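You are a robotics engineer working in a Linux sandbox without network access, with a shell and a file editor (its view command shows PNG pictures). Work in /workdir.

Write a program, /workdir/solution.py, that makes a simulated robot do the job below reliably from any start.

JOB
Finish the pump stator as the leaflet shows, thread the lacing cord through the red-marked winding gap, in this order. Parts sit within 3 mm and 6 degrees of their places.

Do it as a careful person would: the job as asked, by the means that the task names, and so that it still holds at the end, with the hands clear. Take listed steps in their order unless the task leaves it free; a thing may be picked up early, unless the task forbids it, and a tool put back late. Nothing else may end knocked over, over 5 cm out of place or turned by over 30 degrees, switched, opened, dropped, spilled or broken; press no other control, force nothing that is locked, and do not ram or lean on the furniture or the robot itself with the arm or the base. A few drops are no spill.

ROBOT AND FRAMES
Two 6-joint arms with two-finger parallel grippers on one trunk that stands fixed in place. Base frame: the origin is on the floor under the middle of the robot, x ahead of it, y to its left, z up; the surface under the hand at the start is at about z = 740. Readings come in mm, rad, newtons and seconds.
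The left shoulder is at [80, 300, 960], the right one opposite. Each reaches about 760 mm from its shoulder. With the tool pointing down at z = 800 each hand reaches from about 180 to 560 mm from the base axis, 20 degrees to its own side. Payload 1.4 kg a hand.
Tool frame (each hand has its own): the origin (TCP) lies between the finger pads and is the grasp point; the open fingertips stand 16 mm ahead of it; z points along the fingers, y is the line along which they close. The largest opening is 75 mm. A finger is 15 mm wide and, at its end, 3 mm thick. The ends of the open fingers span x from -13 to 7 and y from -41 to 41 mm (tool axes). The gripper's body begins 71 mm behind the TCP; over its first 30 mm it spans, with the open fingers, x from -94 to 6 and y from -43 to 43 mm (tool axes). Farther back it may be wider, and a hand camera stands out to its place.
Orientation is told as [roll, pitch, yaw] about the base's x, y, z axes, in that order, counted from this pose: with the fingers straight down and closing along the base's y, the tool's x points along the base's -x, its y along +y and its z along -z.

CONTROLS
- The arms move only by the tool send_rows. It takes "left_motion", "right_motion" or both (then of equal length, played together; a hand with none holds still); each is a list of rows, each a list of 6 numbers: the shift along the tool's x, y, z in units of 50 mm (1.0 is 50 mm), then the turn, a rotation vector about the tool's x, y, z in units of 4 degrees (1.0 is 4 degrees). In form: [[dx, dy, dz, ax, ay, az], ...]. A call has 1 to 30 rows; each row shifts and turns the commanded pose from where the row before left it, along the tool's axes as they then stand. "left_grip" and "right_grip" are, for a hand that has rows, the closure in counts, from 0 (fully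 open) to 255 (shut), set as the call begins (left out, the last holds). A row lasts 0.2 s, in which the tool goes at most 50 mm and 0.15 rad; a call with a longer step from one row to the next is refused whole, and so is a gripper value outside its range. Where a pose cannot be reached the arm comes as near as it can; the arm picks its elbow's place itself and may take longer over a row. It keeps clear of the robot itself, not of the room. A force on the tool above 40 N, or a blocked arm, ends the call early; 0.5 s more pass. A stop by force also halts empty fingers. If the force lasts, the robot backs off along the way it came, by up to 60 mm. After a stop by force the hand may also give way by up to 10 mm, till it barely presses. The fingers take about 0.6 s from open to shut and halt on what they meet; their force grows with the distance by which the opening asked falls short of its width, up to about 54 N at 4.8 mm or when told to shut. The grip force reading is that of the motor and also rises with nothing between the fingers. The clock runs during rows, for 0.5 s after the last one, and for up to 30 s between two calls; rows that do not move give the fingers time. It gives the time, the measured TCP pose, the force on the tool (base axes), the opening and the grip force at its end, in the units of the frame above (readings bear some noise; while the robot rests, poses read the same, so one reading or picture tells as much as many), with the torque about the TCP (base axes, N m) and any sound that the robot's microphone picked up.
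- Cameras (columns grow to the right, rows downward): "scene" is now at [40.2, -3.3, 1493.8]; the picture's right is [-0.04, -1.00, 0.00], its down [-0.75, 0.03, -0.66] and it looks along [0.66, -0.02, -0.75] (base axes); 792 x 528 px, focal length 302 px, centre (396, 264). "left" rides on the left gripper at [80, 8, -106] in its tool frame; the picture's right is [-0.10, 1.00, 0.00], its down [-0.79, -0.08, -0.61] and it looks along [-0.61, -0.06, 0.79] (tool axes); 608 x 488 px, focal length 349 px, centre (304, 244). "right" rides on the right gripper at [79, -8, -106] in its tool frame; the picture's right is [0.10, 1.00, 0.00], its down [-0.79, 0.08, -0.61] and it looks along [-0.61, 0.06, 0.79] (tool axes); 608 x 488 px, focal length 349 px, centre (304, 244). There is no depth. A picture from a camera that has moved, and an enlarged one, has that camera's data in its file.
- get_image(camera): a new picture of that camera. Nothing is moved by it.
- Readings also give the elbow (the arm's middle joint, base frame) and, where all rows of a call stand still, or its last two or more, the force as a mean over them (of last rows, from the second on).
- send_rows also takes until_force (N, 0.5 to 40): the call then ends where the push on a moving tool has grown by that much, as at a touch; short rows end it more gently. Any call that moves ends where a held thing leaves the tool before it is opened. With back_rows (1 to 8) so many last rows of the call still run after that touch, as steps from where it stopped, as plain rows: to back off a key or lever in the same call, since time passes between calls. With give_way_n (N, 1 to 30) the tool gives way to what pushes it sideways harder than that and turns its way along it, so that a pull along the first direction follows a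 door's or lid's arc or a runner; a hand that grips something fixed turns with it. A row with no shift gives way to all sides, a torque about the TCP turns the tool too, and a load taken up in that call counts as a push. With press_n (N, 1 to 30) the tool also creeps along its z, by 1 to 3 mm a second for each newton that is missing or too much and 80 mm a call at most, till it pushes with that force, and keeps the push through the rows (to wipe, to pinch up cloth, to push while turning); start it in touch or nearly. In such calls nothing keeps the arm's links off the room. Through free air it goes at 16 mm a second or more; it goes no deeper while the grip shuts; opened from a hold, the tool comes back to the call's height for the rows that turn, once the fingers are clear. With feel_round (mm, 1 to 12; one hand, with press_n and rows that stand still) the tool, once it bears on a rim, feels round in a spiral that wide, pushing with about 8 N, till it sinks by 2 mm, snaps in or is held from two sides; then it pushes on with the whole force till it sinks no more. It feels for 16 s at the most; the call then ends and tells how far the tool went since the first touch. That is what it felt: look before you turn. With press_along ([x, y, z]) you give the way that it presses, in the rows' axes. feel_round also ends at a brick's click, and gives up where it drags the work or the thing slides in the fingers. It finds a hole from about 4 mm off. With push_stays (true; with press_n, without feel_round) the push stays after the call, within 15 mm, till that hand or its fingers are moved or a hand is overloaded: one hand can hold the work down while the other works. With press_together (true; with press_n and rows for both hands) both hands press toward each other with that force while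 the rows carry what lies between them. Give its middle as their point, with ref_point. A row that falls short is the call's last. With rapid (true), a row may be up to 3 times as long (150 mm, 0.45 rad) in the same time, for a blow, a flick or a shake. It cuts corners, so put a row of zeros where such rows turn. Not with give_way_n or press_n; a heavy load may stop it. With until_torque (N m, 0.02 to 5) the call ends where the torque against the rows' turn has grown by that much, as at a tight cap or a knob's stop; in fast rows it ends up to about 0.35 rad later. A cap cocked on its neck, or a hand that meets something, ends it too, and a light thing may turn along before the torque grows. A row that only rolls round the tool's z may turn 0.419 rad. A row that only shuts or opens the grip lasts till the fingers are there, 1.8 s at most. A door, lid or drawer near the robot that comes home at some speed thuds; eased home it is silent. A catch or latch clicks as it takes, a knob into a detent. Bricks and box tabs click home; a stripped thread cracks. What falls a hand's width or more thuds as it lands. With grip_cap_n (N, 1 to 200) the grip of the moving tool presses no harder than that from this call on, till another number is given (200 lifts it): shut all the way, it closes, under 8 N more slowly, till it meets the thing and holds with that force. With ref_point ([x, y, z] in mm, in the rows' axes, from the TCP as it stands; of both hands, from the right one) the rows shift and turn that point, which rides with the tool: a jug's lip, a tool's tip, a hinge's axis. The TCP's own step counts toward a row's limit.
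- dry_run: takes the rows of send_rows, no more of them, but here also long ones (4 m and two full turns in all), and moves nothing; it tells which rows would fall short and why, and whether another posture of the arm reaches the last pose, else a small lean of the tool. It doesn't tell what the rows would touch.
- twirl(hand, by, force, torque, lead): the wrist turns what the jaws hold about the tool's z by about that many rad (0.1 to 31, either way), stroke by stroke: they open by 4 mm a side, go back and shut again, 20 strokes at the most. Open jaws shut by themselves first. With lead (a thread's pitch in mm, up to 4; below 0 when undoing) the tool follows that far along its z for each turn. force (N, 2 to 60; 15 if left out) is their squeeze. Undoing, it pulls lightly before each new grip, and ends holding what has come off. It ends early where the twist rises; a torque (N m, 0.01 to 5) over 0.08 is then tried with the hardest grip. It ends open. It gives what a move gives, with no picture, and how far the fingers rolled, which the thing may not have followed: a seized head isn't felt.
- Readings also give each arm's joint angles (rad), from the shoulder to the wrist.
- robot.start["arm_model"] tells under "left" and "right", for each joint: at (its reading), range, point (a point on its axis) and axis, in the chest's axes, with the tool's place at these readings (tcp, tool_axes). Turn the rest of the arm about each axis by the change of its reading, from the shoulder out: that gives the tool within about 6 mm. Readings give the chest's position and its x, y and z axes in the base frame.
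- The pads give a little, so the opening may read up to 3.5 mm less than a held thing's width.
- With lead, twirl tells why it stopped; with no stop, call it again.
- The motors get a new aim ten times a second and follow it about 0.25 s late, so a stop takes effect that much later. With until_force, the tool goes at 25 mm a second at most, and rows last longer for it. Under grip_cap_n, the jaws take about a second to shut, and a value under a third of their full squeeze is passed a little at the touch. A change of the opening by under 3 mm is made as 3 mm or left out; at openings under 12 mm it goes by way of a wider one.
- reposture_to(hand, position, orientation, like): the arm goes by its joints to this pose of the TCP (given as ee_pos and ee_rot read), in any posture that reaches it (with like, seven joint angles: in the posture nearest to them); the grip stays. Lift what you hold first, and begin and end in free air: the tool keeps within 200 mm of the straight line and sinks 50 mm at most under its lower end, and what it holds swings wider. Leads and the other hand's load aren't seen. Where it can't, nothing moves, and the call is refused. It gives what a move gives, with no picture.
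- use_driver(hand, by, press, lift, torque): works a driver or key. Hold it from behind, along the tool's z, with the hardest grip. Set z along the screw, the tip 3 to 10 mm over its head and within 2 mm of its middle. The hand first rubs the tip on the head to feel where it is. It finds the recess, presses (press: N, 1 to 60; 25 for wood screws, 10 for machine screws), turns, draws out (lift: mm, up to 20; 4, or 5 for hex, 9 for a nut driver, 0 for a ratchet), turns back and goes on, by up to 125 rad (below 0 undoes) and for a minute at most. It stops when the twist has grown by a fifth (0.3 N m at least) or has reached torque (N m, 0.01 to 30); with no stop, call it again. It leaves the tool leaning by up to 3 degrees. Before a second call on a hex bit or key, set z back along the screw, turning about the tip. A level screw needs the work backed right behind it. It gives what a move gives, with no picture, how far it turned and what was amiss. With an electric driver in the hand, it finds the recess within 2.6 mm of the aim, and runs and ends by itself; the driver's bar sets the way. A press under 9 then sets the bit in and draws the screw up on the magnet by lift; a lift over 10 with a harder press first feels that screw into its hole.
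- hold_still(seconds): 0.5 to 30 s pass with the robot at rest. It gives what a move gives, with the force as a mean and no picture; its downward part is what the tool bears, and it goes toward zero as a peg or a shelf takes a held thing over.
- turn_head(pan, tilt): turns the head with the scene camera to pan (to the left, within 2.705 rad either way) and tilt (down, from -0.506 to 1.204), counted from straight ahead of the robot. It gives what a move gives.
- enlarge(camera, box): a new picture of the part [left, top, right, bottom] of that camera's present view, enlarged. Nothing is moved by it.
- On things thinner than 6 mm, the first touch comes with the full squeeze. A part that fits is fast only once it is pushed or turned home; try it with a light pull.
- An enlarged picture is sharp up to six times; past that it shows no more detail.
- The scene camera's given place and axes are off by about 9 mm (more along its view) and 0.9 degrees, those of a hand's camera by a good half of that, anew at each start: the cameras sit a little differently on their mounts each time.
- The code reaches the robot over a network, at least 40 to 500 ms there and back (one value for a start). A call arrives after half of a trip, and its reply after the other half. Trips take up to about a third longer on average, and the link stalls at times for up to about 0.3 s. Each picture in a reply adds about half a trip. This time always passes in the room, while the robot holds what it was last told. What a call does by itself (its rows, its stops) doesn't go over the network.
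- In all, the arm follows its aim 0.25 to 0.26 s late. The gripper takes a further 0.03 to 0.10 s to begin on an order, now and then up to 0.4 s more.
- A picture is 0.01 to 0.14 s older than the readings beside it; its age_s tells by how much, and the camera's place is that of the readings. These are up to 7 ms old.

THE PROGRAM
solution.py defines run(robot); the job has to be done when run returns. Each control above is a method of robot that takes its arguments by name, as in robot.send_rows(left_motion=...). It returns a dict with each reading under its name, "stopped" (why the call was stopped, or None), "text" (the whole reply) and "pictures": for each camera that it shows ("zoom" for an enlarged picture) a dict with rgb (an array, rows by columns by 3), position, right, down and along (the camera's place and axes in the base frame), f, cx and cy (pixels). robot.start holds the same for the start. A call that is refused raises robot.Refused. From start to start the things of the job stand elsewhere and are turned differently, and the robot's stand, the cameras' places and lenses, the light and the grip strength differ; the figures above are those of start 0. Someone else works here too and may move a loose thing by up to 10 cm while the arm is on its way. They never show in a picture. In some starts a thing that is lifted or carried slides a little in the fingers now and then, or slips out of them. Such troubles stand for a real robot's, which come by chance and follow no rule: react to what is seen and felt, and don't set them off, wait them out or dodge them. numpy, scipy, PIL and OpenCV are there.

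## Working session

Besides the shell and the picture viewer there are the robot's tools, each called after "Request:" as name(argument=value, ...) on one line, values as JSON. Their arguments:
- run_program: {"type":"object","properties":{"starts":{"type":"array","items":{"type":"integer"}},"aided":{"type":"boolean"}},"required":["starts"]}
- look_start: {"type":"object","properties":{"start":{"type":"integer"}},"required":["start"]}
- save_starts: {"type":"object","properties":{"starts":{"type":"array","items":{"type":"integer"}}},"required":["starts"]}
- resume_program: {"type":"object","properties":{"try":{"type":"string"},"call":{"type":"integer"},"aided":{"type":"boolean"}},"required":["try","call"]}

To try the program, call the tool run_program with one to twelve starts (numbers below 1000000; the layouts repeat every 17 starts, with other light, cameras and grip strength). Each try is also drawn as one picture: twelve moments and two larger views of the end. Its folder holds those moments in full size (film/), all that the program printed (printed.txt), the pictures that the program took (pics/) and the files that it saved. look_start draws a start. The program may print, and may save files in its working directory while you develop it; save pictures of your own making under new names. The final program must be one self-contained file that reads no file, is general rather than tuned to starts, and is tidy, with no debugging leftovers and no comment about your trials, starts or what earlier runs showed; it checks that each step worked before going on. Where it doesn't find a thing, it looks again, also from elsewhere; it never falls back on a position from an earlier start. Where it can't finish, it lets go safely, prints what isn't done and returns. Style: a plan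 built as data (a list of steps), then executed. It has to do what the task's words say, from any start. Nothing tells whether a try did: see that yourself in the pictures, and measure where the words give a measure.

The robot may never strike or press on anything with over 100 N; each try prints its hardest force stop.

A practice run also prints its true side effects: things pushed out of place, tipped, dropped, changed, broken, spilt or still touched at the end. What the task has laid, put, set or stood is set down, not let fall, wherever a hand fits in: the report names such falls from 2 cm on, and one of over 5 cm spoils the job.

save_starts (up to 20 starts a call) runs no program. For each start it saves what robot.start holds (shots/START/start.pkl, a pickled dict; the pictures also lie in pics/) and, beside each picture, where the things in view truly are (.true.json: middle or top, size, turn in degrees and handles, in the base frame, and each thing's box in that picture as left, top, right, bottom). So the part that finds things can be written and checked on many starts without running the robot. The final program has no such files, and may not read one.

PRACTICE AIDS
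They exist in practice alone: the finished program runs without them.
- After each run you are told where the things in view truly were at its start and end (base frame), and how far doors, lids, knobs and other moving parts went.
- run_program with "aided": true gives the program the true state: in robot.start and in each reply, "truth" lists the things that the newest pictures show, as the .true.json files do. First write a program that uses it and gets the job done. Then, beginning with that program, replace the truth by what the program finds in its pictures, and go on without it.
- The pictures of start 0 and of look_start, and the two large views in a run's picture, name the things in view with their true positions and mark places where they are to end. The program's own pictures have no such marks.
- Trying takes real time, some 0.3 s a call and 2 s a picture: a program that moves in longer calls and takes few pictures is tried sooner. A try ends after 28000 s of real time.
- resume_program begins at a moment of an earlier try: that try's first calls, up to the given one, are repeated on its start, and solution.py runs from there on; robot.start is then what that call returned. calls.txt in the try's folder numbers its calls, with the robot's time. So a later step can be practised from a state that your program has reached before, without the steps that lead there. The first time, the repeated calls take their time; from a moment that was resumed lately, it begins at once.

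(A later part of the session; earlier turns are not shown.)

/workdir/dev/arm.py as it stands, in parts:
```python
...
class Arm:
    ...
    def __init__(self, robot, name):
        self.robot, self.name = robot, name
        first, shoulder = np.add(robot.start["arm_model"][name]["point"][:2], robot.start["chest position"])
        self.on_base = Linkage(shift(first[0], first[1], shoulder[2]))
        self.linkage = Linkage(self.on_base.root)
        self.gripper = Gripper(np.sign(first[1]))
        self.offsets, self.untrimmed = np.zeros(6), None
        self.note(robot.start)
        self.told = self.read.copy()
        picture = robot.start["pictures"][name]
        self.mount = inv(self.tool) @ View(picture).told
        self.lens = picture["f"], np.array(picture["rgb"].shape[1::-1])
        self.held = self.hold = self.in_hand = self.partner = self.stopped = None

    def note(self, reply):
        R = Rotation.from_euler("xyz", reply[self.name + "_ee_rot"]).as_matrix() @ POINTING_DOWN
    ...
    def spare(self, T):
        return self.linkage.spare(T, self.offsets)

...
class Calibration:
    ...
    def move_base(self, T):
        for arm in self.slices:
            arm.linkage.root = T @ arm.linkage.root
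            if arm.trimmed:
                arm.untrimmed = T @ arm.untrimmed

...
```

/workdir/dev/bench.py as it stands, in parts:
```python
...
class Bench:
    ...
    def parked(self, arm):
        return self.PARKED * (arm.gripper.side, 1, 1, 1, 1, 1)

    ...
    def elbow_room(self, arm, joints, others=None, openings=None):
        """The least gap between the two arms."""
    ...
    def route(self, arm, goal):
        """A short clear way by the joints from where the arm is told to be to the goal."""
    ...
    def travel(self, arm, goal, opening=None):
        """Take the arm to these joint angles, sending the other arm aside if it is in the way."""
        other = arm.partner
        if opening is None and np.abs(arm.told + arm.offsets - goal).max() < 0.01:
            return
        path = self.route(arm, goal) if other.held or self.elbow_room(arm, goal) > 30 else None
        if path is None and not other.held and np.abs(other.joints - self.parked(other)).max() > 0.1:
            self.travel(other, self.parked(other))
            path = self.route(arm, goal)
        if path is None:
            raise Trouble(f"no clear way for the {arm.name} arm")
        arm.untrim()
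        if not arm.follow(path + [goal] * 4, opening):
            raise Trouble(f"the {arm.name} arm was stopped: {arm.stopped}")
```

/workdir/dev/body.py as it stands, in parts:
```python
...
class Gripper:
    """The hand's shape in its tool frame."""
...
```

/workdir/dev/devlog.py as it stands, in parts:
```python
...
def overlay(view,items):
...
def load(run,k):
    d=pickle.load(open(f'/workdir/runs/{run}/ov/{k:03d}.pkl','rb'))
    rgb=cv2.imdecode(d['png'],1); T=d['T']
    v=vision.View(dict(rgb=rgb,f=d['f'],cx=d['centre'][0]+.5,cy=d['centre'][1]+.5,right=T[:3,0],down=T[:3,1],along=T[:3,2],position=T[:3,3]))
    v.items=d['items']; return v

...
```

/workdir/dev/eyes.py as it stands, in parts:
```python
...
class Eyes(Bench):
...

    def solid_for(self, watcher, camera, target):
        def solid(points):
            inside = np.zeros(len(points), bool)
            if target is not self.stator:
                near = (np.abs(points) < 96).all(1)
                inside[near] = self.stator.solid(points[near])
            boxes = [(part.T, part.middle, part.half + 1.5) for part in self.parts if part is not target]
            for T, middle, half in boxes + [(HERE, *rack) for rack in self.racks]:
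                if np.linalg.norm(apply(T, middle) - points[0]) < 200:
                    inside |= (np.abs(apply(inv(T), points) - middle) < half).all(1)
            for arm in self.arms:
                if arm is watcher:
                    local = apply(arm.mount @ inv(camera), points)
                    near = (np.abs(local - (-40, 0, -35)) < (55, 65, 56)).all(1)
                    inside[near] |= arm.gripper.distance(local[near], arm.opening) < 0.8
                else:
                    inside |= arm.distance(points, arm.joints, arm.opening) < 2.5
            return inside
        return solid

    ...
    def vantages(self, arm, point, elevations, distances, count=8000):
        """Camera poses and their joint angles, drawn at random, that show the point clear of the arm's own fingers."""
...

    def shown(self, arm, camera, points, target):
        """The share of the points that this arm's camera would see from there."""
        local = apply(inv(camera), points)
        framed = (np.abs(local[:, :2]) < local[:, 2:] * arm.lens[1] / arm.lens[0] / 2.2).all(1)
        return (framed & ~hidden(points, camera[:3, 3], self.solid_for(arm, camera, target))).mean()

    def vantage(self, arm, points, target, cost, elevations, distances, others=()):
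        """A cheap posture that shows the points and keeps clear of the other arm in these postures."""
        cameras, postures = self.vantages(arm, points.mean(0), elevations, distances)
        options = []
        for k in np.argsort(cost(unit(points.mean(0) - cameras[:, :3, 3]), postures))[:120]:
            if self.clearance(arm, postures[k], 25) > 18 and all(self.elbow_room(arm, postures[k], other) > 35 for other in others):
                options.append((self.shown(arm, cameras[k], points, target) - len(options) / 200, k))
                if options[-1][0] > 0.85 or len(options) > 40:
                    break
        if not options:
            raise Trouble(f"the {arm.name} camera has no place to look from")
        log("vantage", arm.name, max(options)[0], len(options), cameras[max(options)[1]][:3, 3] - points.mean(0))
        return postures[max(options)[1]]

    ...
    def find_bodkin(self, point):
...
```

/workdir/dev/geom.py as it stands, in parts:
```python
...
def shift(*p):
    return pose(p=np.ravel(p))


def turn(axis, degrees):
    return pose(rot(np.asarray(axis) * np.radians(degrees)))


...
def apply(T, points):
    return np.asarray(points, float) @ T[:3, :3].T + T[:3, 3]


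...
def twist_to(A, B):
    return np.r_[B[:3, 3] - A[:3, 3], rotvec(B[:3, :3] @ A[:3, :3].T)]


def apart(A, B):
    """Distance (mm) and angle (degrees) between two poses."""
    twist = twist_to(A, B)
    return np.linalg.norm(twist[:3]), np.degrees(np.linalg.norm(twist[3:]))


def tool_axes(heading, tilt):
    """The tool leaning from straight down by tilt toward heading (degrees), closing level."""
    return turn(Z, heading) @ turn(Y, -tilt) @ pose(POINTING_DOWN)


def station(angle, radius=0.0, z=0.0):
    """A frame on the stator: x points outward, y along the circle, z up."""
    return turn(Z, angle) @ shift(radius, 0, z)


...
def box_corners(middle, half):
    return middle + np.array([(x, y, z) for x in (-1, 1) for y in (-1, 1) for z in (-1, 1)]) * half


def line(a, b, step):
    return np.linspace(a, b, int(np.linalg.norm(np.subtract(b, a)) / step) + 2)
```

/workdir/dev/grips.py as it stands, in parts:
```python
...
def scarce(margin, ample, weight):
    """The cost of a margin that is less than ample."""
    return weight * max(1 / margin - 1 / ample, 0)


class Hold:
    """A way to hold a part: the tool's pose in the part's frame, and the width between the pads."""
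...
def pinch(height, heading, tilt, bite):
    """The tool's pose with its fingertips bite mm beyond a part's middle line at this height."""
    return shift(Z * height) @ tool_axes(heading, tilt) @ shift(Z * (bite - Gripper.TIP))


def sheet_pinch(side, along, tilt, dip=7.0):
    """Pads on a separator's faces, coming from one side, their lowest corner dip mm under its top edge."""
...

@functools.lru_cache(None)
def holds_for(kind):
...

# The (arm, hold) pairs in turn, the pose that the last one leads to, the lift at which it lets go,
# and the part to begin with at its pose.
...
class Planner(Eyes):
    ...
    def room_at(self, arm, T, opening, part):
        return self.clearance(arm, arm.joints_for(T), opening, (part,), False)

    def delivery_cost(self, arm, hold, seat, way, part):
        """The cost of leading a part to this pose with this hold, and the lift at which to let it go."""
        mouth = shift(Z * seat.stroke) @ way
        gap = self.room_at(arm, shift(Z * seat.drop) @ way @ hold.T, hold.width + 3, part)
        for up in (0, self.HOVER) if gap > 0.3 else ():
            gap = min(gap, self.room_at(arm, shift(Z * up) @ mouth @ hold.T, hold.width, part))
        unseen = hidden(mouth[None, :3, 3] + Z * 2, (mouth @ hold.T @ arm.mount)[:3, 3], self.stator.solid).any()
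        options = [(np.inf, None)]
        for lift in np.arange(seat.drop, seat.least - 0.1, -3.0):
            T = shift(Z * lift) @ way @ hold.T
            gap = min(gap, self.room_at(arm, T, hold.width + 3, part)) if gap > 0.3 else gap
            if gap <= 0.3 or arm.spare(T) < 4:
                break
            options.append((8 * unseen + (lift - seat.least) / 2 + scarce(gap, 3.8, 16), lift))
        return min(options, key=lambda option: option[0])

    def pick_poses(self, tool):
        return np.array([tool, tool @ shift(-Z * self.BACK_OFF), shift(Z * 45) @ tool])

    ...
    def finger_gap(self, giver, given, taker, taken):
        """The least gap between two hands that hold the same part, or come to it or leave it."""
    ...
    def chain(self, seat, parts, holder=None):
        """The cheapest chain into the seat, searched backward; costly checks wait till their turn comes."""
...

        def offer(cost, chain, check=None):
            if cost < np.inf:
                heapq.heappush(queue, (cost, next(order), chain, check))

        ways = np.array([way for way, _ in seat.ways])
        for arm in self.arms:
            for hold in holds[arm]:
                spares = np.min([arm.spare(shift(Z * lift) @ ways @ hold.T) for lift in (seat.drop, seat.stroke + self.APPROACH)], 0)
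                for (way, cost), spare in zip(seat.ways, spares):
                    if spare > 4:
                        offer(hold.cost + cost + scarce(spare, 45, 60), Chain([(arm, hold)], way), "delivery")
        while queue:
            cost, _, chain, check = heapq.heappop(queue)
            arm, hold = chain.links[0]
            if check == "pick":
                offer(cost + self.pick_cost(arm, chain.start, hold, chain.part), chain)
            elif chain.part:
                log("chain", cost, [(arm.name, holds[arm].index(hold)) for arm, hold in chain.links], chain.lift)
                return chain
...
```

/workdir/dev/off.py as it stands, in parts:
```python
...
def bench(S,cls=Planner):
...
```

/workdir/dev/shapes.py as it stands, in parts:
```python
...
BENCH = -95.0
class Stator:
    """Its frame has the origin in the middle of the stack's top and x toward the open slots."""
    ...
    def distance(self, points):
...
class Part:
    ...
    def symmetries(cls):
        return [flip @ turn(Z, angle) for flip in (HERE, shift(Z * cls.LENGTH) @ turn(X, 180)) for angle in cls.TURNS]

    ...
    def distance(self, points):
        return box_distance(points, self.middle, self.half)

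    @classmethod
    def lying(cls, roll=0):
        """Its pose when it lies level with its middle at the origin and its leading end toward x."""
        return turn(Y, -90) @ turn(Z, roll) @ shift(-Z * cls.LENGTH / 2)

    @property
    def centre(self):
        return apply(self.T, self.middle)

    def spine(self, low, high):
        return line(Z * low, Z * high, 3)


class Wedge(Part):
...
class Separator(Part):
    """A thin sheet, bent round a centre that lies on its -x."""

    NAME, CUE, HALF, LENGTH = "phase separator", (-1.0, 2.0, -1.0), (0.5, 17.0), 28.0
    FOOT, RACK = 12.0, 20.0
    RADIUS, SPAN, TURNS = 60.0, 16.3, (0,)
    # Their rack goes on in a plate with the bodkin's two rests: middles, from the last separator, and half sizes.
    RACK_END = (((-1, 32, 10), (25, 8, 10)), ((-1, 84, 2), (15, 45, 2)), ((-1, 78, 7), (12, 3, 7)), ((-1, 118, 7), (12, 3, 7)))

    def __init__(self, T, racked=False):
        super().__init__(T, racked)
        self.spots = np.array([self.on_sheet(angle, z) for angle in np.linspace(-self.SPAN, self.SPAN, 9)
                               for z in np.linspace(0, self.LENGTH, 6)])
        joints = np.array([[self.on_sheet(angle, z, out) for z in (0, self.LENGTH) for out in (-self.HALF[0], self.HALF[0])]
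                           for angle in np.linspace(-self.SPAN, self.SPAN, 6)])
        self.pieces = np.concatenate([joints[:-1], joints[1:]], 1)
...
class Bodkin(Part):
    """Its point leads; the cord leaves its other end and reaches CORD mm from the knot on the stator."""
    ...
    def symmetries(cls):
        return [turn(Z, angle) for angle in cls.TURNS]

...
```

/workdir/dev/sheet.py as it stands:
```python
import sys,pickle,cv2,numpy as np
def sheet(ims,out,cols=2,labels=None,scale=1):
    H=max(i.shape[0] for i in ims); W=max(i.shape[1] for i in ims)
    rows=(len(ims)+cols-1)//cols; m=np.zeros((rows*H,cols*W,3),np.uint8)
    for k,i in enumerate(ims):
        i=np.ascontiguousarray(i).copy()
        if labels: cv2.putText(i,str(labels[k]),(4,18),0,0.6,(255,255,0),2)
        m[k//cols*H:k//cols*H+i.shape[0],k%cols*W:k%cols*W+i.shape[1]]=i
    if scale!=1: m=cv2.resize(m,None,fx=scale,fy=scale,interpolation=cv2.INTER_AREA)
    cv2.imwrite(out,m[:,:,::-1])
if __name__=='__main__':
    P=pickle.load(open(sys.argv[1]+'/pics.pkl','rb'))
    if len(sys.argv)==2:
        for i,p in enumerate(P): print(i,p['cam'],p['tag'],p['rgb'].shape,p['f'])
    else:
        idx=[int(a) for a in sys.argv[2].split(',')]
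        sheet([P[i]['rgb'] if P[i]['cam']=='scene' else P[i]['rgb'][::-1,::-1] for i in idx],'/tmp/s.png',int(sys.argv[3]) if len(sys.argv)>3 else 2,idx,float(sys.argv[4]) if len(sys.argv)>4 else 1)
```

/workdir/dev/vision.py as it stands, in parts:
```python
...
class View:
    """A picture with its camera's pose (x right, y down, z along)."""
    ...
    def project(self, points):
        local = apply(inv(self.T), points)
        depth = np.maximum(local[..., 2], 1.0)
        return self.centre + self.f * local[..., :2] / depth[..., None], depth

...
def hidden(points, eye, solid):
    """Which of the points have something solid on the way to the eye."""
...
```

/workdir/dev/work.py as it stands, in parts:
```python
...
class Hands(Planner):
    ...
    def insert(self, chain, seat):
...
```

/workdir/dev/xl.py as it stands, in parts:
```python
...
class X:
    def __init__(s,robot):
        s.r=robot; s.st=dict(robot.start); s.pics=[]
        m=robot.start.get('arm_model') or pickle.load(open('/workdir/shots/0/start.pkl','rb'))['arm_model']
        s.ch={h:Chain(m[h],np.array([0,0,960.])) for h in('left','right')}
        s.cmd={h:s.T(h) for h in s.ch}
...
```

```bash
cd /workdir/dev; cat > /tmp/t1.py <<'EOF'
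import devlog,pickle,time,cv2
devlog.STATE['offline']=True
from grips import *
import off
ims=[]
for n in ('016_start0','016_start18','016_start28','017_start24'):
    rgb,js,head,parts=pickle.load(open(f'/tmp/{n}.pkl','rb'))
    b=off.bench((600,50))
    v=View(dict(js,rgb=rgb),head)
    b.photo=lambda *a: v
    t=time.time()
    T=b.find_bodkin(None)
    print(n,time.time()-t,None if T is None else apply(T,Z*29))
    im=devlog.overlay(v,[(Bodkin(HERE),T)] if T is not None else []).copy()
    print([ (type(p).__name__ if not isinstance(p,tuple) else p[0]) for p in parts][:3])
    seps=[p for p in parts if 'Sep' in (type(p).__name__ if not isinstance(p,tuple) else str(p[0]))]
    pl=[(p.T if not isinstance(p,tuple) else p[1])[:3,3] for p in seps]
    print(pl)
    first=max(pl,key=lambda p:p[1])*(1,1,0)
    for m,h in Separator.RACK_END:
        c=box_corners(first+m+Z*BENCH,np.array(h)); px=v.project(c)[0]
        for i in range(8):
            for j in range(i):
                if bin(i^j).count('1')==1: cv2.line(im,tuple(px[i].round().astype(int).tolist()),tuple(px[j].round().astype(int).tolist()),(0,255,255),1)
    ims.append(im)
from sheet import sheet
sheet(ims,'/tmp/s.png',2)
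EOF
./py /tmp/t1.py
```

```text
    3 c0 t0 bodkin [((0.33), (0.59), ([ -74., -152.,  -85.]), ([-0.02, -1.  , -0.  ])), ((0.28), (0.55), ([ -74., -152.,  -85.]), ([0.02, 1.  , 0.  ])), ((0.23), (0.46), ([ -74., -151.,  -85.]), ([ 0.06,  1.  , -0.  ])), ((0.18), (0.39), ([ 66., -55., -85.]), ([-0.96,  0.3 , -0.  ])), ((0.3), (0.73), ([ -74., -150.,  -85.]), ([-0.02, -1.  ,  0.  ]))] 
016_start0 3.019969940185547 [ -73.88 -150.39  -84.98]
['blue sleeve', 'yellow sleeve', 'red sleeve']
[]Traceback (most recent call last):
  File "/tmp/t1.py", line 19, in <module>
    first=max(pl,key=lambda p:p[1])*(1,1,0)
          ~~~^^^^^^^^^^^^^^^^^^^^^^
ValueError: max() iterable argument is empty
```

```bash
cd /workdir/dev; sed -i "s/if 'Sep' in/if 'separator' in/" /tmp/t1.py; ./py /tmp/t1.py
```

```text
    3 c0 t0 bodkin [((0.33), (0.59), ([ -74., -152.,  -85.]), ([-0.02, -1.  , -0.  ])), ((0.28), (0.55), ([ -74., -152.,  -85.]), ([0.02, 1.  , 0.  ])), ((0.23), (0.46), ([ -74., -151.,  -85.]), ([ 0.06,  1.  , -0.  ])), ((0.18), (0.39), ([ 66., -55., -85.]), ([-0.96,  0.3 , -0.  ])), ((0.3), (0.73), ([ -74., -150.,  -85.]), ([-0.02, -1.  ,  0.  ]))] 
016_start0 2.87507963180542 [ -73.88 -150.39  -84.98]
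['blue sleeve', 'yellow sleeve', 'red sleeve']
[array([ -67.37, -340.06,  -83.02]), array([ -67.66, -244.57,  -83.05]), array([ -67.47, -292.4 ,  -83.05])]
    6 c0 t0 bodkin [((0.26), (0.47), ([ -58., -159.,  -85.]), ([-0.03, -1.  , -0.  ])), ((0.25), (0.44), ([ -58., -159.,  -85.]), ([0.03, 1.  , 0.  ])), ((0.16), (0.39), ([ -59., -159.,  -85.]), ([-0.05, -1.  ,  0.  ])), ((0.17), (0.38), ([ -59., -163.,  -85.]), ([ 0.07,  1.  , -0.  ])), ((0.11), (0.32), ([ -58., -140.,  -85.]), ([-0.,  1., -0.]))] 
016_start18 2.8128602504730225 [ -58.05 -159.5   -85.08]
['blue sleeve', 'yellow sleeve', 'red sleeve']
[array([ -66.88, -293.71,  -83.03]), array([ -67.1 , -245.62,  -83.06]), array([ -66.63, -341.73,  -82.99])]
    9 c0 t0 bodkin [((0.29), (0.58), ([ -64., -154.,  -85.]), ([ 0.01, -1.  ,  0.  ])), ((0.2), (0.44), ([ -64., -155.,  -85.]), ([-0.01,  1.  , -0.  ])), ((0.13), (0.39), ([ -69., -167.,  -85.]), ([-0.01,  1.  , -0.  ])), ((0.08), (0.24), ([ -67., -155.,  -85.]), ([-0.13,  0.99, -0.  ])), ((0.08), (0.24), ([ -66., -153.,  -85.]), ([-0.11, -0.99, -0.  ]))] 
016_start28 2.8290209770202637 [ -64.01 -154.15  -84.95]
['blue sleeve', 'yellow sleeve', 'red sleeve']
[array([ -68.6 , -291.87,  -83.03]), array([ -68.48, -339.65,  -83.03]), array([ -68.7 , -244.18,  -83.05])]
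   11 c0 t0 bodkin [((0.47), (0.72), ([ -72., -165.,  -85.]), ([ 0.18, -0.98, -0.  ])), ((0.34), (0.56), ([ -72., -165.,  -85.]), ([-0.19,  0.98,  0.  ])), ((0.25), (0.49), ([ -74., -156.,  -85.]), ([-0.19,  0.98,  0.  ])), ((0.21), (0.43), ([ -73., -164.,  -85.]), ([-0.16,  0.99, -0.  ])), ((0.34), (0.71), ([ -72., -165.,  -85.]), ([ 0.18, -0.98,  0.  ]))] 
017_start24 2.7678585052490234 [ -72.3  -165.21  -85.12]
['blue sleeve', 'yellow sleeve', 'red sleeve']
[array([ -67.81, -292.7 ,  -83.04]), array([ -68.81, -339.97,  -83.06]), array([ -69.01, -244.41,  -83.05])]
```

View /tmp/s.png

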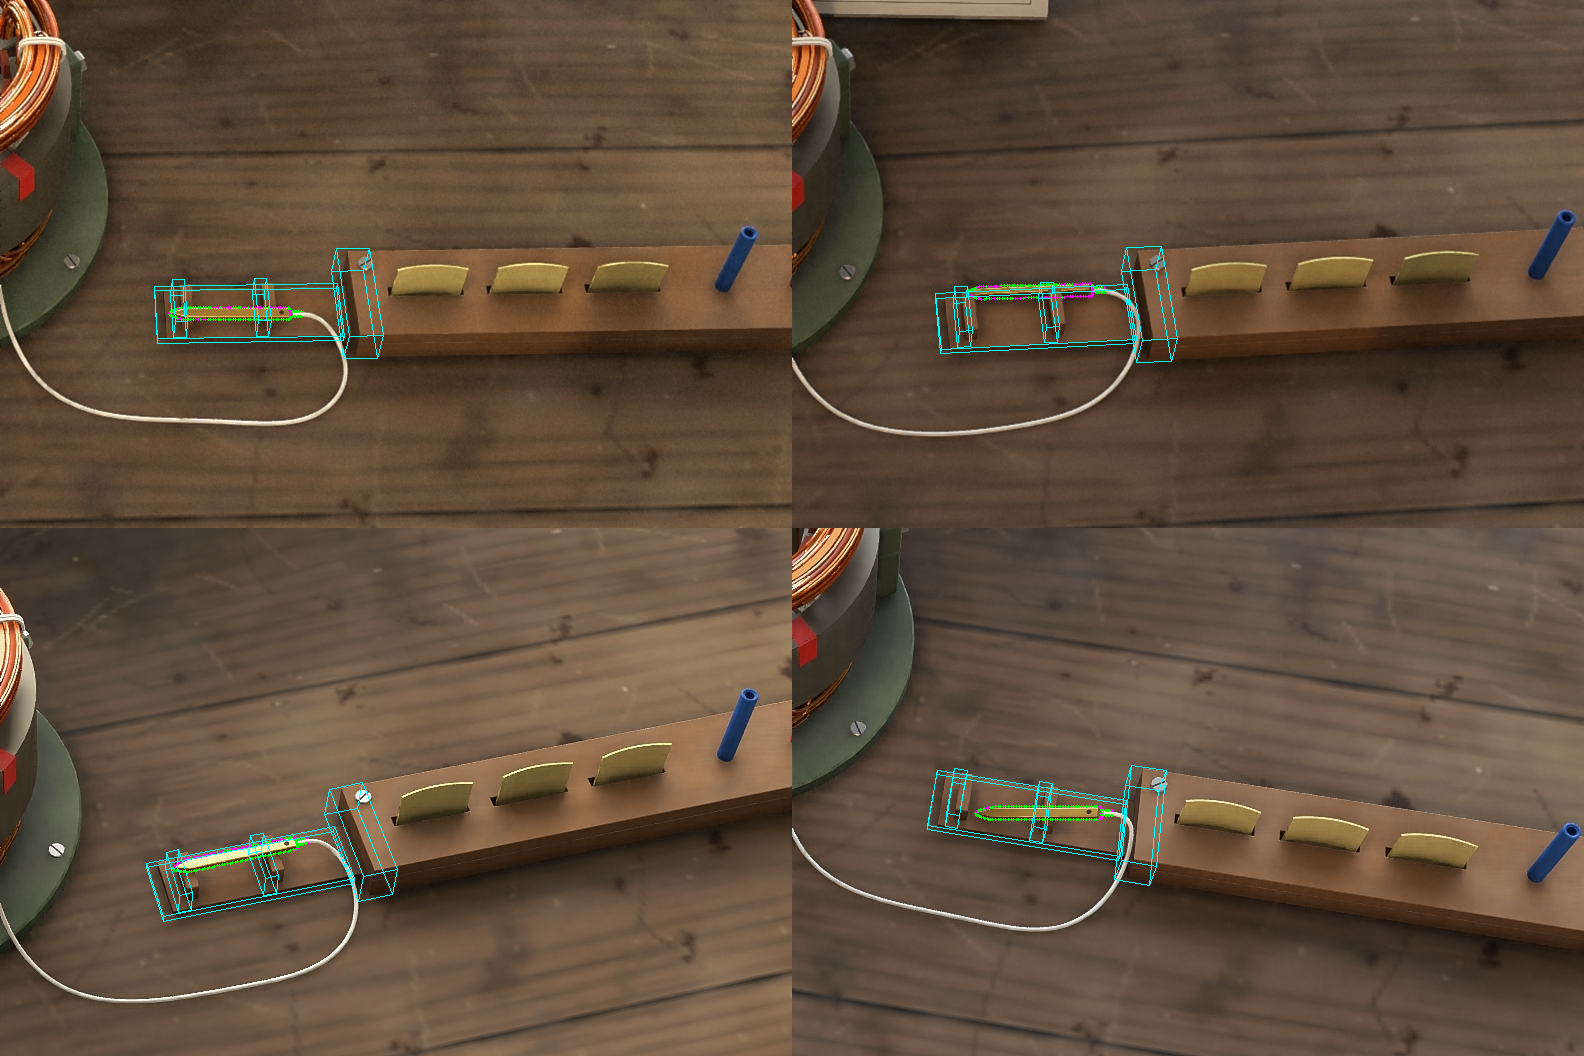

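```bash
cd /workdir/dev; python3 - <<'EOF'
import re
s=open('shapes.py').read()
s=s.replace("RACK_END = (((-1, 32, 10), (25, 8, 10)), ((-1, 84, 2), (15, 45, 2)), ((-1, 78, 7), (12, 3, 7)), ((-1, 118, 7), (12, 3, 7)))",
"RACK_END = (((-1, 31, 10), (25, 7, 10)), ((-1, 82, 2), (15, 44, 2)), ((-1, 77, 7), (12, 3, 7)), ((-1, 117, 7), (12, 3, 7)))")
open('shapes.py','w').write(s)

s=open('bench.py').read()
s=s.replace("self.elbow_room(arm, goal) > 30 else None","self.elbow_room(arm, goal) > 45 else None")
s=s.replace('''        path = self.route(arm, goal) if other.held or''','''        path = self.route(arm, goal) if other.held or other.busy or''')
s=s.replace("if path is None and not other.held and np.abs","if path is None and not (other.held or other.busy) and np.abs")
open('bench.py','w').write(s)

s=open('arm.py').read()
s=s.replace("        self.held = self.hold = self.in_hand = self.partner = self.stopped = None\n","        self.held = self.hold = self.in_hand = self.partner = self.stopped = None\n        self.busy = False\n")
s=s.replace('''    @property
    def camera(self):
        return self.tool @ self.mount
''','''    @property
    def lag(self):
        return twist_to(self.tool, self.aim)[:3]

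    @property
    def camera(self):
        return self.tool @ self.mount
''')
open('arm.py','w').write(s)

s=open('eyes.py').read()
s=s.replace("def solid_for(self, watcher, camera, target):\n","def solid_for(self, watcher, camera, target, other=None):\n        \"\"\"What may hide the target from an arm's camera, with the other arm as it stands or in the posture given.\"\"\"\n")
s=s.replace("inside |= arm.distance(points, arm.joints, arm.opening) < 2.5","inside |= arm.distance(points, arm.joints if other is None else other, arm.opening) < 2.5")
s=s.replace("def shown(self, arm, camera, points, target):","def shown(self, arm, camera, points, target, other=None):")
s=s.replace("self.solid_for(arm, camera, target))).mean()","self.solid_for(arm, camera, target, other))).mean()")
s=s.replace('''        cameras, postures = self.vantages(arm, points.mean(0), elevations, distances)
        options = []
''','''        cameras, postures = self.vantages(arm, points.mean(0), elevations, distances)
        if distances[0] - 30 < np.linalg.norm(points.mean(0) - arm.camera[:3, 3]) < distances[1] + 30:
            cameras, postures = np.r_[[arm.camera], cameras], np.r_[[arm.told + arm.offsets], postures]
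        options = []
''')
s=s.replace("options.append((self.shown(arm, cameras[k], points, target) - len(options) / 200, k))","options.append((self.shown(arm, cameras[k], points, target, *others[:1]) - len(options) / 200, k))")
s=s.replace("> 35 for other in others)","> 50 for other in others)")
open('eyes.py','w').write(s)

s=open('grips.py').read()
a=s.index('@functools.lru_cache'); b=s.index('# The (arm, hold) pairs')
s=s[:a]+'''def level_pinch(kind, roll, along, tilt, dip, heading=0):
    """A hold on the sides of a lying part, the pads' lowest corner ahead of its middle and under its top by these mm."""
    height, width = np.roll(kind.HALF, roll // 90)
    tool = shift(along, 0, height - dip) @ tool_axes(heading, tilt) @ shift(-Gripper.FRONT, 0, -Gripper.TIP)
    return Hold(inv(kind.lying(roll)) @ tool, 2 * width, 10 / dip)


@functools.lru_cache(None)
def holds_for(kind):
    if kind is Wedge:
        holds = [Hold(pinch(59, 0, tilt, 5), 9, abs(tilt - 53) / 4) for tilt in (20, 35, 44, 47, 50, 53, 56, 59, 62, 65, 80)]
        holds += [Hold(pinch(31, 0, tilt, 5), 9, 2) for tilt in (70, 90, 110)]
        holds += [Hold(pinch(height, 0, 90, 1.2), 9, 8) for height in (31, 50)]
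    elif kind is Separator:
        holds = [Hold(sheet_pinch(side, along, tilt), 1, abs(tilt - 45) / 8 + abs(along) / 10)
                 for side in (-1, 1) for along in (-12, -4, 4, 11) for tilt in (26, 34, 42, 50, 58, 64, 70, 74, 78)]
    elif kind is Bodkin:
        holds = [level_pinch(kind, roll, -26, tilt, dip) for roll, dips in ((0, (2.4, 3.5, 5)), (90, (3.2, 4.2)))
                 for dip in dips for tilt in (20, 26, 32, 38, 44, 50, 56)]
        holds += [level_pinch(kind, roll, along, tilt, dip, heading) for roll, dip in ((0, 2.4), (90, 4))
                  for along in (0, 16) for tilt in (0, 30) for heading in (0, 180)]
    else:
        holds = [Hold(pinch(41, 0, tilt, 5), 7.6, abs(tilt - 50) / 6) for tilt in range(35, 72, 5)]
        holds += [Hold(pinch(height, 0, 90, 3.5), 7.6, 8) for height in (8, 37)]
    return [Hold(S @ hold.T, hold.width, hold.cost) for S in kind.symmetries() for hold in holds]


class Seat:
    """Where a part belongs. Lifts are counted from its pose T along out, the way by which it comes in.

    STROKE is the lift at which it enters; it is let go between LEAST and DROP. PLAY is how far off it may be aimed.
    ways are the poses, with their costs, in which it may be brought; rests are those in which it may then be found.
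    """

    out, part = Z, None

    def over(self, way, lift):
        return shift(self.out * lift) @ way

    def offset(self, T):
        """The lift of this pose, and how far its middle line misses the mouth's middle."""
        lift = (T[:3, 3] - self.T[:3, 3]) @ self.out
        miss = apply(T, Z * max(self.STROKE - lift, 0)) - self.T[:3, 3]
        return lift, miss - miss @ self.out * self.out


class Slot(Seat):
    kind, STROKE, LEAST, DROP, PLAY = Wedge, Wedge.LENGTH - Stator.WEDGE_REST, 27, 36, 1.0

    def __init__(self, angle):
        self.name, self.T = f"slot wedge at {angle:g} degrees", station(angle, Stator.SLOT, -self.STROKE)
        self.ways = [(self.T, 0)]
        self.rests = [self.over(self.T, lift) for lift in range(0, self.STROKE.__int__(), 4)]


class Pocket(Seat):
    kind, STROKE, LEAST, DROP, PLAY = Separator, Stator.RING[3] - Stator.GROOVE_FLOOR, 0, 9, 1.0

    def __init__(self, angle):
        self.name, self.T = f"phase separator at {angle:g} degrees", station(angle, Stator.GROOVE, Stator.GROOVE_FLOOR)
        self.ways = [(self.T @ turn(Y, lean), lean / 2) for lean in range(0, 25, 4)]
        self.rests = [self.T @ shift(X * foot * Stator.GROOVE_PLAY) @ turn(Y, lean)
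                      for foot, lean in ((0, 0), (-1, 0), (1, 0), (-1, 5), (-1, 10), (1, -5), (1, -10))]


class Lead(Seat):
    STROKE, LEAST, DROP, PLAY = Stator.LEAD_TOP - Stator.COLLAR_TOP, 3, 18, 0.7

    def __init__(self, kind):
        self.name, self.kind = f"{kind.NAME} on its lead", kind
        self.T = station(Stator.LEADS[kind.COLOUR], Stator.LEAD, Stator.COLLAR_TOP)
        self.ways = [(self.T @ turn(Z, angle), 0) for angle in range(0, 360, 15)]
        self.rests = [self.over(self.T, lift) for lift in range(0, 30, 3)]


class Gap(Seat):
    """The bodkin's place in the marked gap, with its eye at the stack's rim."""

    kind, STROKE, LEAST, DROP, PLAY = Bodkin, Bodkin.LENGTH, 6, 18, 1.2

    def __init__(self):
        self.name, self.out = "bodkin in the marked gap", station(Stator.GAP)[:3, 0]
        self.T = station(Stator.GAP, Stator.OUTSIDE - Bodkin.LENGTH, 6.5) @ turn(Y, 90)
        self.ways = [(self.T @ turn(Z, roll), 0) for roll in range(0, 360, 90)]
        self.rests = [shift(-Z * drop) @ self.over(self.T, lift) @ turn(Z, roll)
                      for lift in range(-2, 30, 3) for roll, drop in ((0, 5), (90, 4))]


'''+s[b:]
s=s.replace("range(0, self.STROKE.__int__(), 4)","range(0, 50, 4)")
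a=s.index('    def delivery_cost'); b=s.index('    def pick_poses')
s=s[:a]+'''    def delivery_cost(self, arm, hold, seat, way, part):
        """The cost of leading a part to this pose with this hold, and the lift at which to let it go."""
        mouth = seat.over(way, seat.STROKE)
        gap = self.room_at(arm, seat.over(way, seat.DROP) @ hold.T, hold.width + 3, part)
        for lift in (0, self.HOVER) if gap > 0.3 else ():
            gap = min(gap, self.room_at(arm, seat.over(mouth, lift) @ hold.T, hold.width, part))
        unseen = hidden(mouth[None, :3, 3] + seat.out * 2, (mouth @ hold.T @ arm.mount)[:3, 3], self.stator.solid).any()
        options = [(np.inf, None)]
        for lift in np.arange(seat.DROP, seat.LEAST - 0.1, -3.0):
            T = seat.over(way, lift) @ hold.T
            gap = min(gap, self.room_at(arm, T, hold.width + 3, part)) if gap > 0.3 else gap
            if gap <= 0.3 or arm.spare(T) < 4:
                break
            options.append((8 * unseen + (lift - seat.LEAST) / 2 + scarce(gap, 3.8, 16), lift))
        return min(options, key=lambda option: option[0])

'''+s[b:]
s=s.replace("arm.spare(shift(Z * lift) @ ways @ hold.T) for lift in (seat.drop, seat.stroke + self.APPROACH)]","arm.spare(seat.over(ways, lift) @ hold.T) for lift in (seat.DROP, seat.STROKE + self.APPROACH)]")
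open('grips.py','w').write(s)
EOF
cat > off.py <<'EOF'
import devlog,pickle,time
devlog.STATE['offline']=True
from grips import *
class R: pass
def bench(S,cls=Planner,done=False):
    r=R(); r.start=pickle.load(open('/workdir/shots/0/start.pkl','rb'))
    b=cls(r); b.calibration.move_base(shift(-S[0]+5,-S[1]+5,-835))
    for k in range(6): b.parts.append(Wedge(shift(-49,140+36*k,-87),True))
    for k in range(3): b.parts.append(Separator(shift(-69,-245-48*k,-83),True))
    for k,c in enumerate((BlueSleeve,RedSleeve,YellowSleeve)): b.parts.append(c(shift(-70,-390-37*k,-75),True))
    b.racks=[(np.r_[p.T[:2,3],BENCH+p.RACK/2],np.array([25,28,p.RACK/2])) for p in b.parts]
    b.racks+=[(np.array([-69,-245,BENCH])+m,np.array(h)) for m,h in Separator.RACK_END]
    for a in b.arms: a.read=b.parked(a).copy(); a.told=a.read.copy()
    if done:
        for p,s in zip(b.parts,[Slot(a) for a in Stator.OPEN_SLOTS]+[Pocket(a) for a in Stator.POCKETS]+[Lead(k) for k in (BlueSleeve,RedSleeve,YellowSleeve)]): p.T,p.seated=s.T,True
    return b
LAY=[(600,50),(550,50),(550,0),(600,0),(550,100),(500,150),(550,-50),(600,-50)]
SOF={0:0,1:1,4:1,5:1,9:1,13:1,15:1,2:2,3:3,8:3,14:3,6:4,12:4,7:5,16:5,10:6,11:7}
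def show(b,seat,parts):
    t=time.time()
    try:
        c=b.chain(seat,parts); links,part=c.links,c.part
        cost=b.delivery_cost(*links[-1],seat,c.way,None)[0]; H=holds_for(seat.kind)
        gaps=[round(b.finger_gap(a,h,a2,h2)) for (a,h),(a2,h2) in zip(links,links[1:])]
        tool=seat.over(c.way,c.lift)@links[-1][1].T; arm=links[-1][0]; pk=c.start@links[0][1].T
        print(f'{seat.name:34} y={part.T[1,3]:.0f}',[(a.name[0],H.index(h)) for a,h in links],gaps,f'cost {cost:.0f} lift {c.lift:.0f} lean {apart(c.way,seat.T)[1]:.0f} tilt {np.degrees(np.arccos(-tool[2,2])):.0f} gap {b.room_at(arm,tool,links[-1][1].width+3,part):.1f} spare {arm.spare(tool):.0f} | pick gap {b.room_at(links[0][0],pk,links[0][1].width+13,part):.1f} spare {links[0][0].spare(pk):.0f} hc {links[0][1].cost:.1f} {time.time()-t:.1f}s')
        return c
    except Trouble as e:
        print(seat.name,e,f'{time.time()-t:.1f}s')
EOF
cat > /tmp/t2.py <<'EOF'
from off import *
import json
devlog.builtins.log=lambda *a,**k: None
for k in range(17):
    S=LAY[SOF[k]]; b=bench(S,done=True)
    t=[t for t in json.load(open(f'/workdir/shots/{k}/pics/000_scene.true.json'))['things'] if 'bodkin' in t['name']][0]
    c=np.array(t['centre'])-(S[0]-5,S[1]-5,835); yaw=t['yaw']%180; 
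    roll=90 if t['tilt']>45 else 0; pitch=t['tilt'] if t['tilt']<45 else 0
    part=Bodkin(shift(c)@turn(Z,yaw)@turn(Y,pitch)@Bodkin.lying(roll)); b.parts.append(part)
    g0=b.gap(np.insert(apply(part.T,part.spots),3,0,1),(part,))
    for _ in range(3): part.T=shift(-Z*np.clip(b.gap(np.insert(apply(part.T,part.spots),3,0,1),(part,)),-1.5,1.5))@part.T
    print(k,S,c,t['yaw'],t['tilt'],t['foot_top_z'],'g',round(g0,1),'z',part.centre[2].round(1),end=' ')
    show(b,Gap(),[part])
EOF
./py /tmp/t2.py
```

```text
0 (600, 50) [ -78. -150.  -80.] -91.0 0 [754.0, 757.0] g -0.5 z -79.5 bodkin in the marked gap           y=-121 [('r', 11)] [] cost 3 lift 12 lean 180 tilt 44 gap 3.6 spare 106 | pick gap 3.5 spare 85 hc 2.9 2.9s
1 (550, 50) [ -57. -158.  -89.] -91.0 90 [744.0, 749.0] g -0.7 z -87.0 bodkin in the marked gap           y=-129 [('r', 32)] [] cost 3 lift 12 lean 90 tilt 44 gap 3.6 spare 142 | pick gap 2.3 spare 84 hc 2.4 2.6s
2 (550, 0) [ -64. -148.  -80.] -86.0 0 [754.0, 757.0] g -0.5 z -79.5 bodkin in the marked gap           y=-119 [('r', 11)] [] cost 3 lift 12 lean 180 tilt 44 gap 3.6 spare 129 | pick gap 2.3 spare 55 hc 2.9 2.7s
3 (600, 0) [ -56. -147.  -89.] -94.0 90 [744.0, 749.0] g -1.0 z -86.1 bodkin in the marked gap           y=-118 [('r', 45), ('l', 85)] [20] cost 4 lift 12 lean 180 tilt 90 gap 3.1 spare 23 | pick gap 3.4 spare 59 hc 2.5 6.1s
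4 (550, 50) [ -66. -151.  -80.] -87.0 0 [754.0, 757.0] g -0.5 z -79.5 bodkin in the marked gap           y=-122 [('r', 18)] [] cost 3 lift 12 lean 180 tilt 44 gap 3.5 spare 142 | pick gap 3.2 spare 75 hc 2.0 2.2s
5 (550, 50) [ -65. -162.  -80.] -86.0 0 [754.0, 757.0] g -0.5 z -79.5 bodkin in the marked gap           y=-133 [('r', 18)] [] cost 3 lift 12 lean 180 tilt 44 gap 3.5 spare 142 | pick gap 7.4 spare 68 hc 2.0 2.5sTraceback (most recent call last):
  File "/tmp/t2.py", line 6, in <module>
    t=[t for t in json.load(open(f'/workdir/shots/{k}/pics/000_scene.true.json'))['things'] if 'bodkin' in t['name']][0]
      ~~~~~~~~~~~~~~~~~~~~~~~~~~~~~~~~~~~~~~~~~~~~~~~~~~~~~~~~~~~~~~~~~~~~~~~~~~~~~~~~~~~~~~~~~~~~~~~~~~~~~~~~~~~~~~~^^^
IndexError: list index out of range
```

```bash
cd /workdir/dev; python3 - <<'EOF'
s=open('/tmp/t2.py').read()
s=s.replace("t=[t for t in json.load(open(f'/workdir/shots/{k}/pics/000_scene.true.json'))['things'] if 'bodkin' in t['name']][0]",
"t=[t for c in ('scene','left','right') for t in json.load(open(f'/workdir/shots/{k}/pics/000_{c}.true.json'))['things'] if 'bodkin' in t['name']]\n    if not t: print(k,'unknown'); continue\n    t=t[0]")
s=s.replace("range(17)","[3]+list(range(6,17))")
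open('/tmp/t2.py','w').write(s)
s=open('grips.py').read()
s=s.replace("""                    if spare > 4:
                        offer(hold.cost + cost""","""                    if spare > 4 and abs((way @ hold.T)[2, 1]) < 0.5:
                        offer(hold.cost + cost""")
open('grips.py','w').write(s)
EOF
./py /tmp/t2.py
```

```text
3 (600, 0) [ -56. -147.  -89.] -94.0 90 [744.0, 749.0] g -1.0 z -86.1 bodkin in the marked gap           y=-118 [('r', 45), ('l', 98), ('r', 20)] [5, 23] cost 2 lift 9 lean 180 tilt 56 gap 4.6 spare 129 | pick gap 3.4 spare 59 hc 2.5 11.6s
6 unknown
7 (500, 150) [ -76. -164.  -80.] -89.0 18 [744.0, 765.0] g 0.2 z -80.2 bodkin in the marked gap           y=-136 [('r', 20)] [] cost 2 lift 9 lean 180 tilt 56 gap 4.6 spare 127 | pick gap 13.1 spare 108 hc 2.0 3.3s
8 unknown
9 (550, 50) [ -71. -153.  -80.] -86.0 0 [754.0, 757.0] g -0.5 z -79.5 bodkin in the marked gap           y=-124 [('r', 18)] [] cost 3 lift 12 lean 180 tilt 44 gap 3.5 spare 142 | pick gap 3.7 spare 72 hc 2.0 2.6s
10 unknown
11 unknown
12 unknown
13 (550, 50) [ -71. -147.  -80.] -95.0 0 [754.0, 757.0] g -0.5 z -79.5 bodkin in the marked gap           y=-118 [('r', 12)] [] cost 3 lift 9 lean 180 tilt 50 gap 3.0 spare 129 | pick gap 1.1 spare 79 hc 2.9 2.6s
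14 (600, 0) [ -62. -148.  -80.] -92.0 0 [754.0, 757.0] g -0.5 z -79.5 bodkin in the marked gap           y=-119 [('r', 12)] [] cost 3 lift 9 lean 180 tilt 50 gap 3.0 spare 140 | pick gap 1.3 spare 66 hc 2.9 2.6s
15 (550, 50) [ -72. -163.  -81.] -88.0 18 [744.0, 765.0] g -0.4 z -80.2 bodkin in the marked gap           y=-135 [('r', 20)] [] cost 2 lift 9 lean 180 tilt 56 gap 4.6 spare 115 | pick gap 13.7 spare 79 hc 2.0 2.0s
16 (500, 150) [ -52. -151.  -93.] -90.0 90 [740.0, 745.0] g -0.5 z -92.5 bodkin in the marked gap no grip takes it there 15.4s
```

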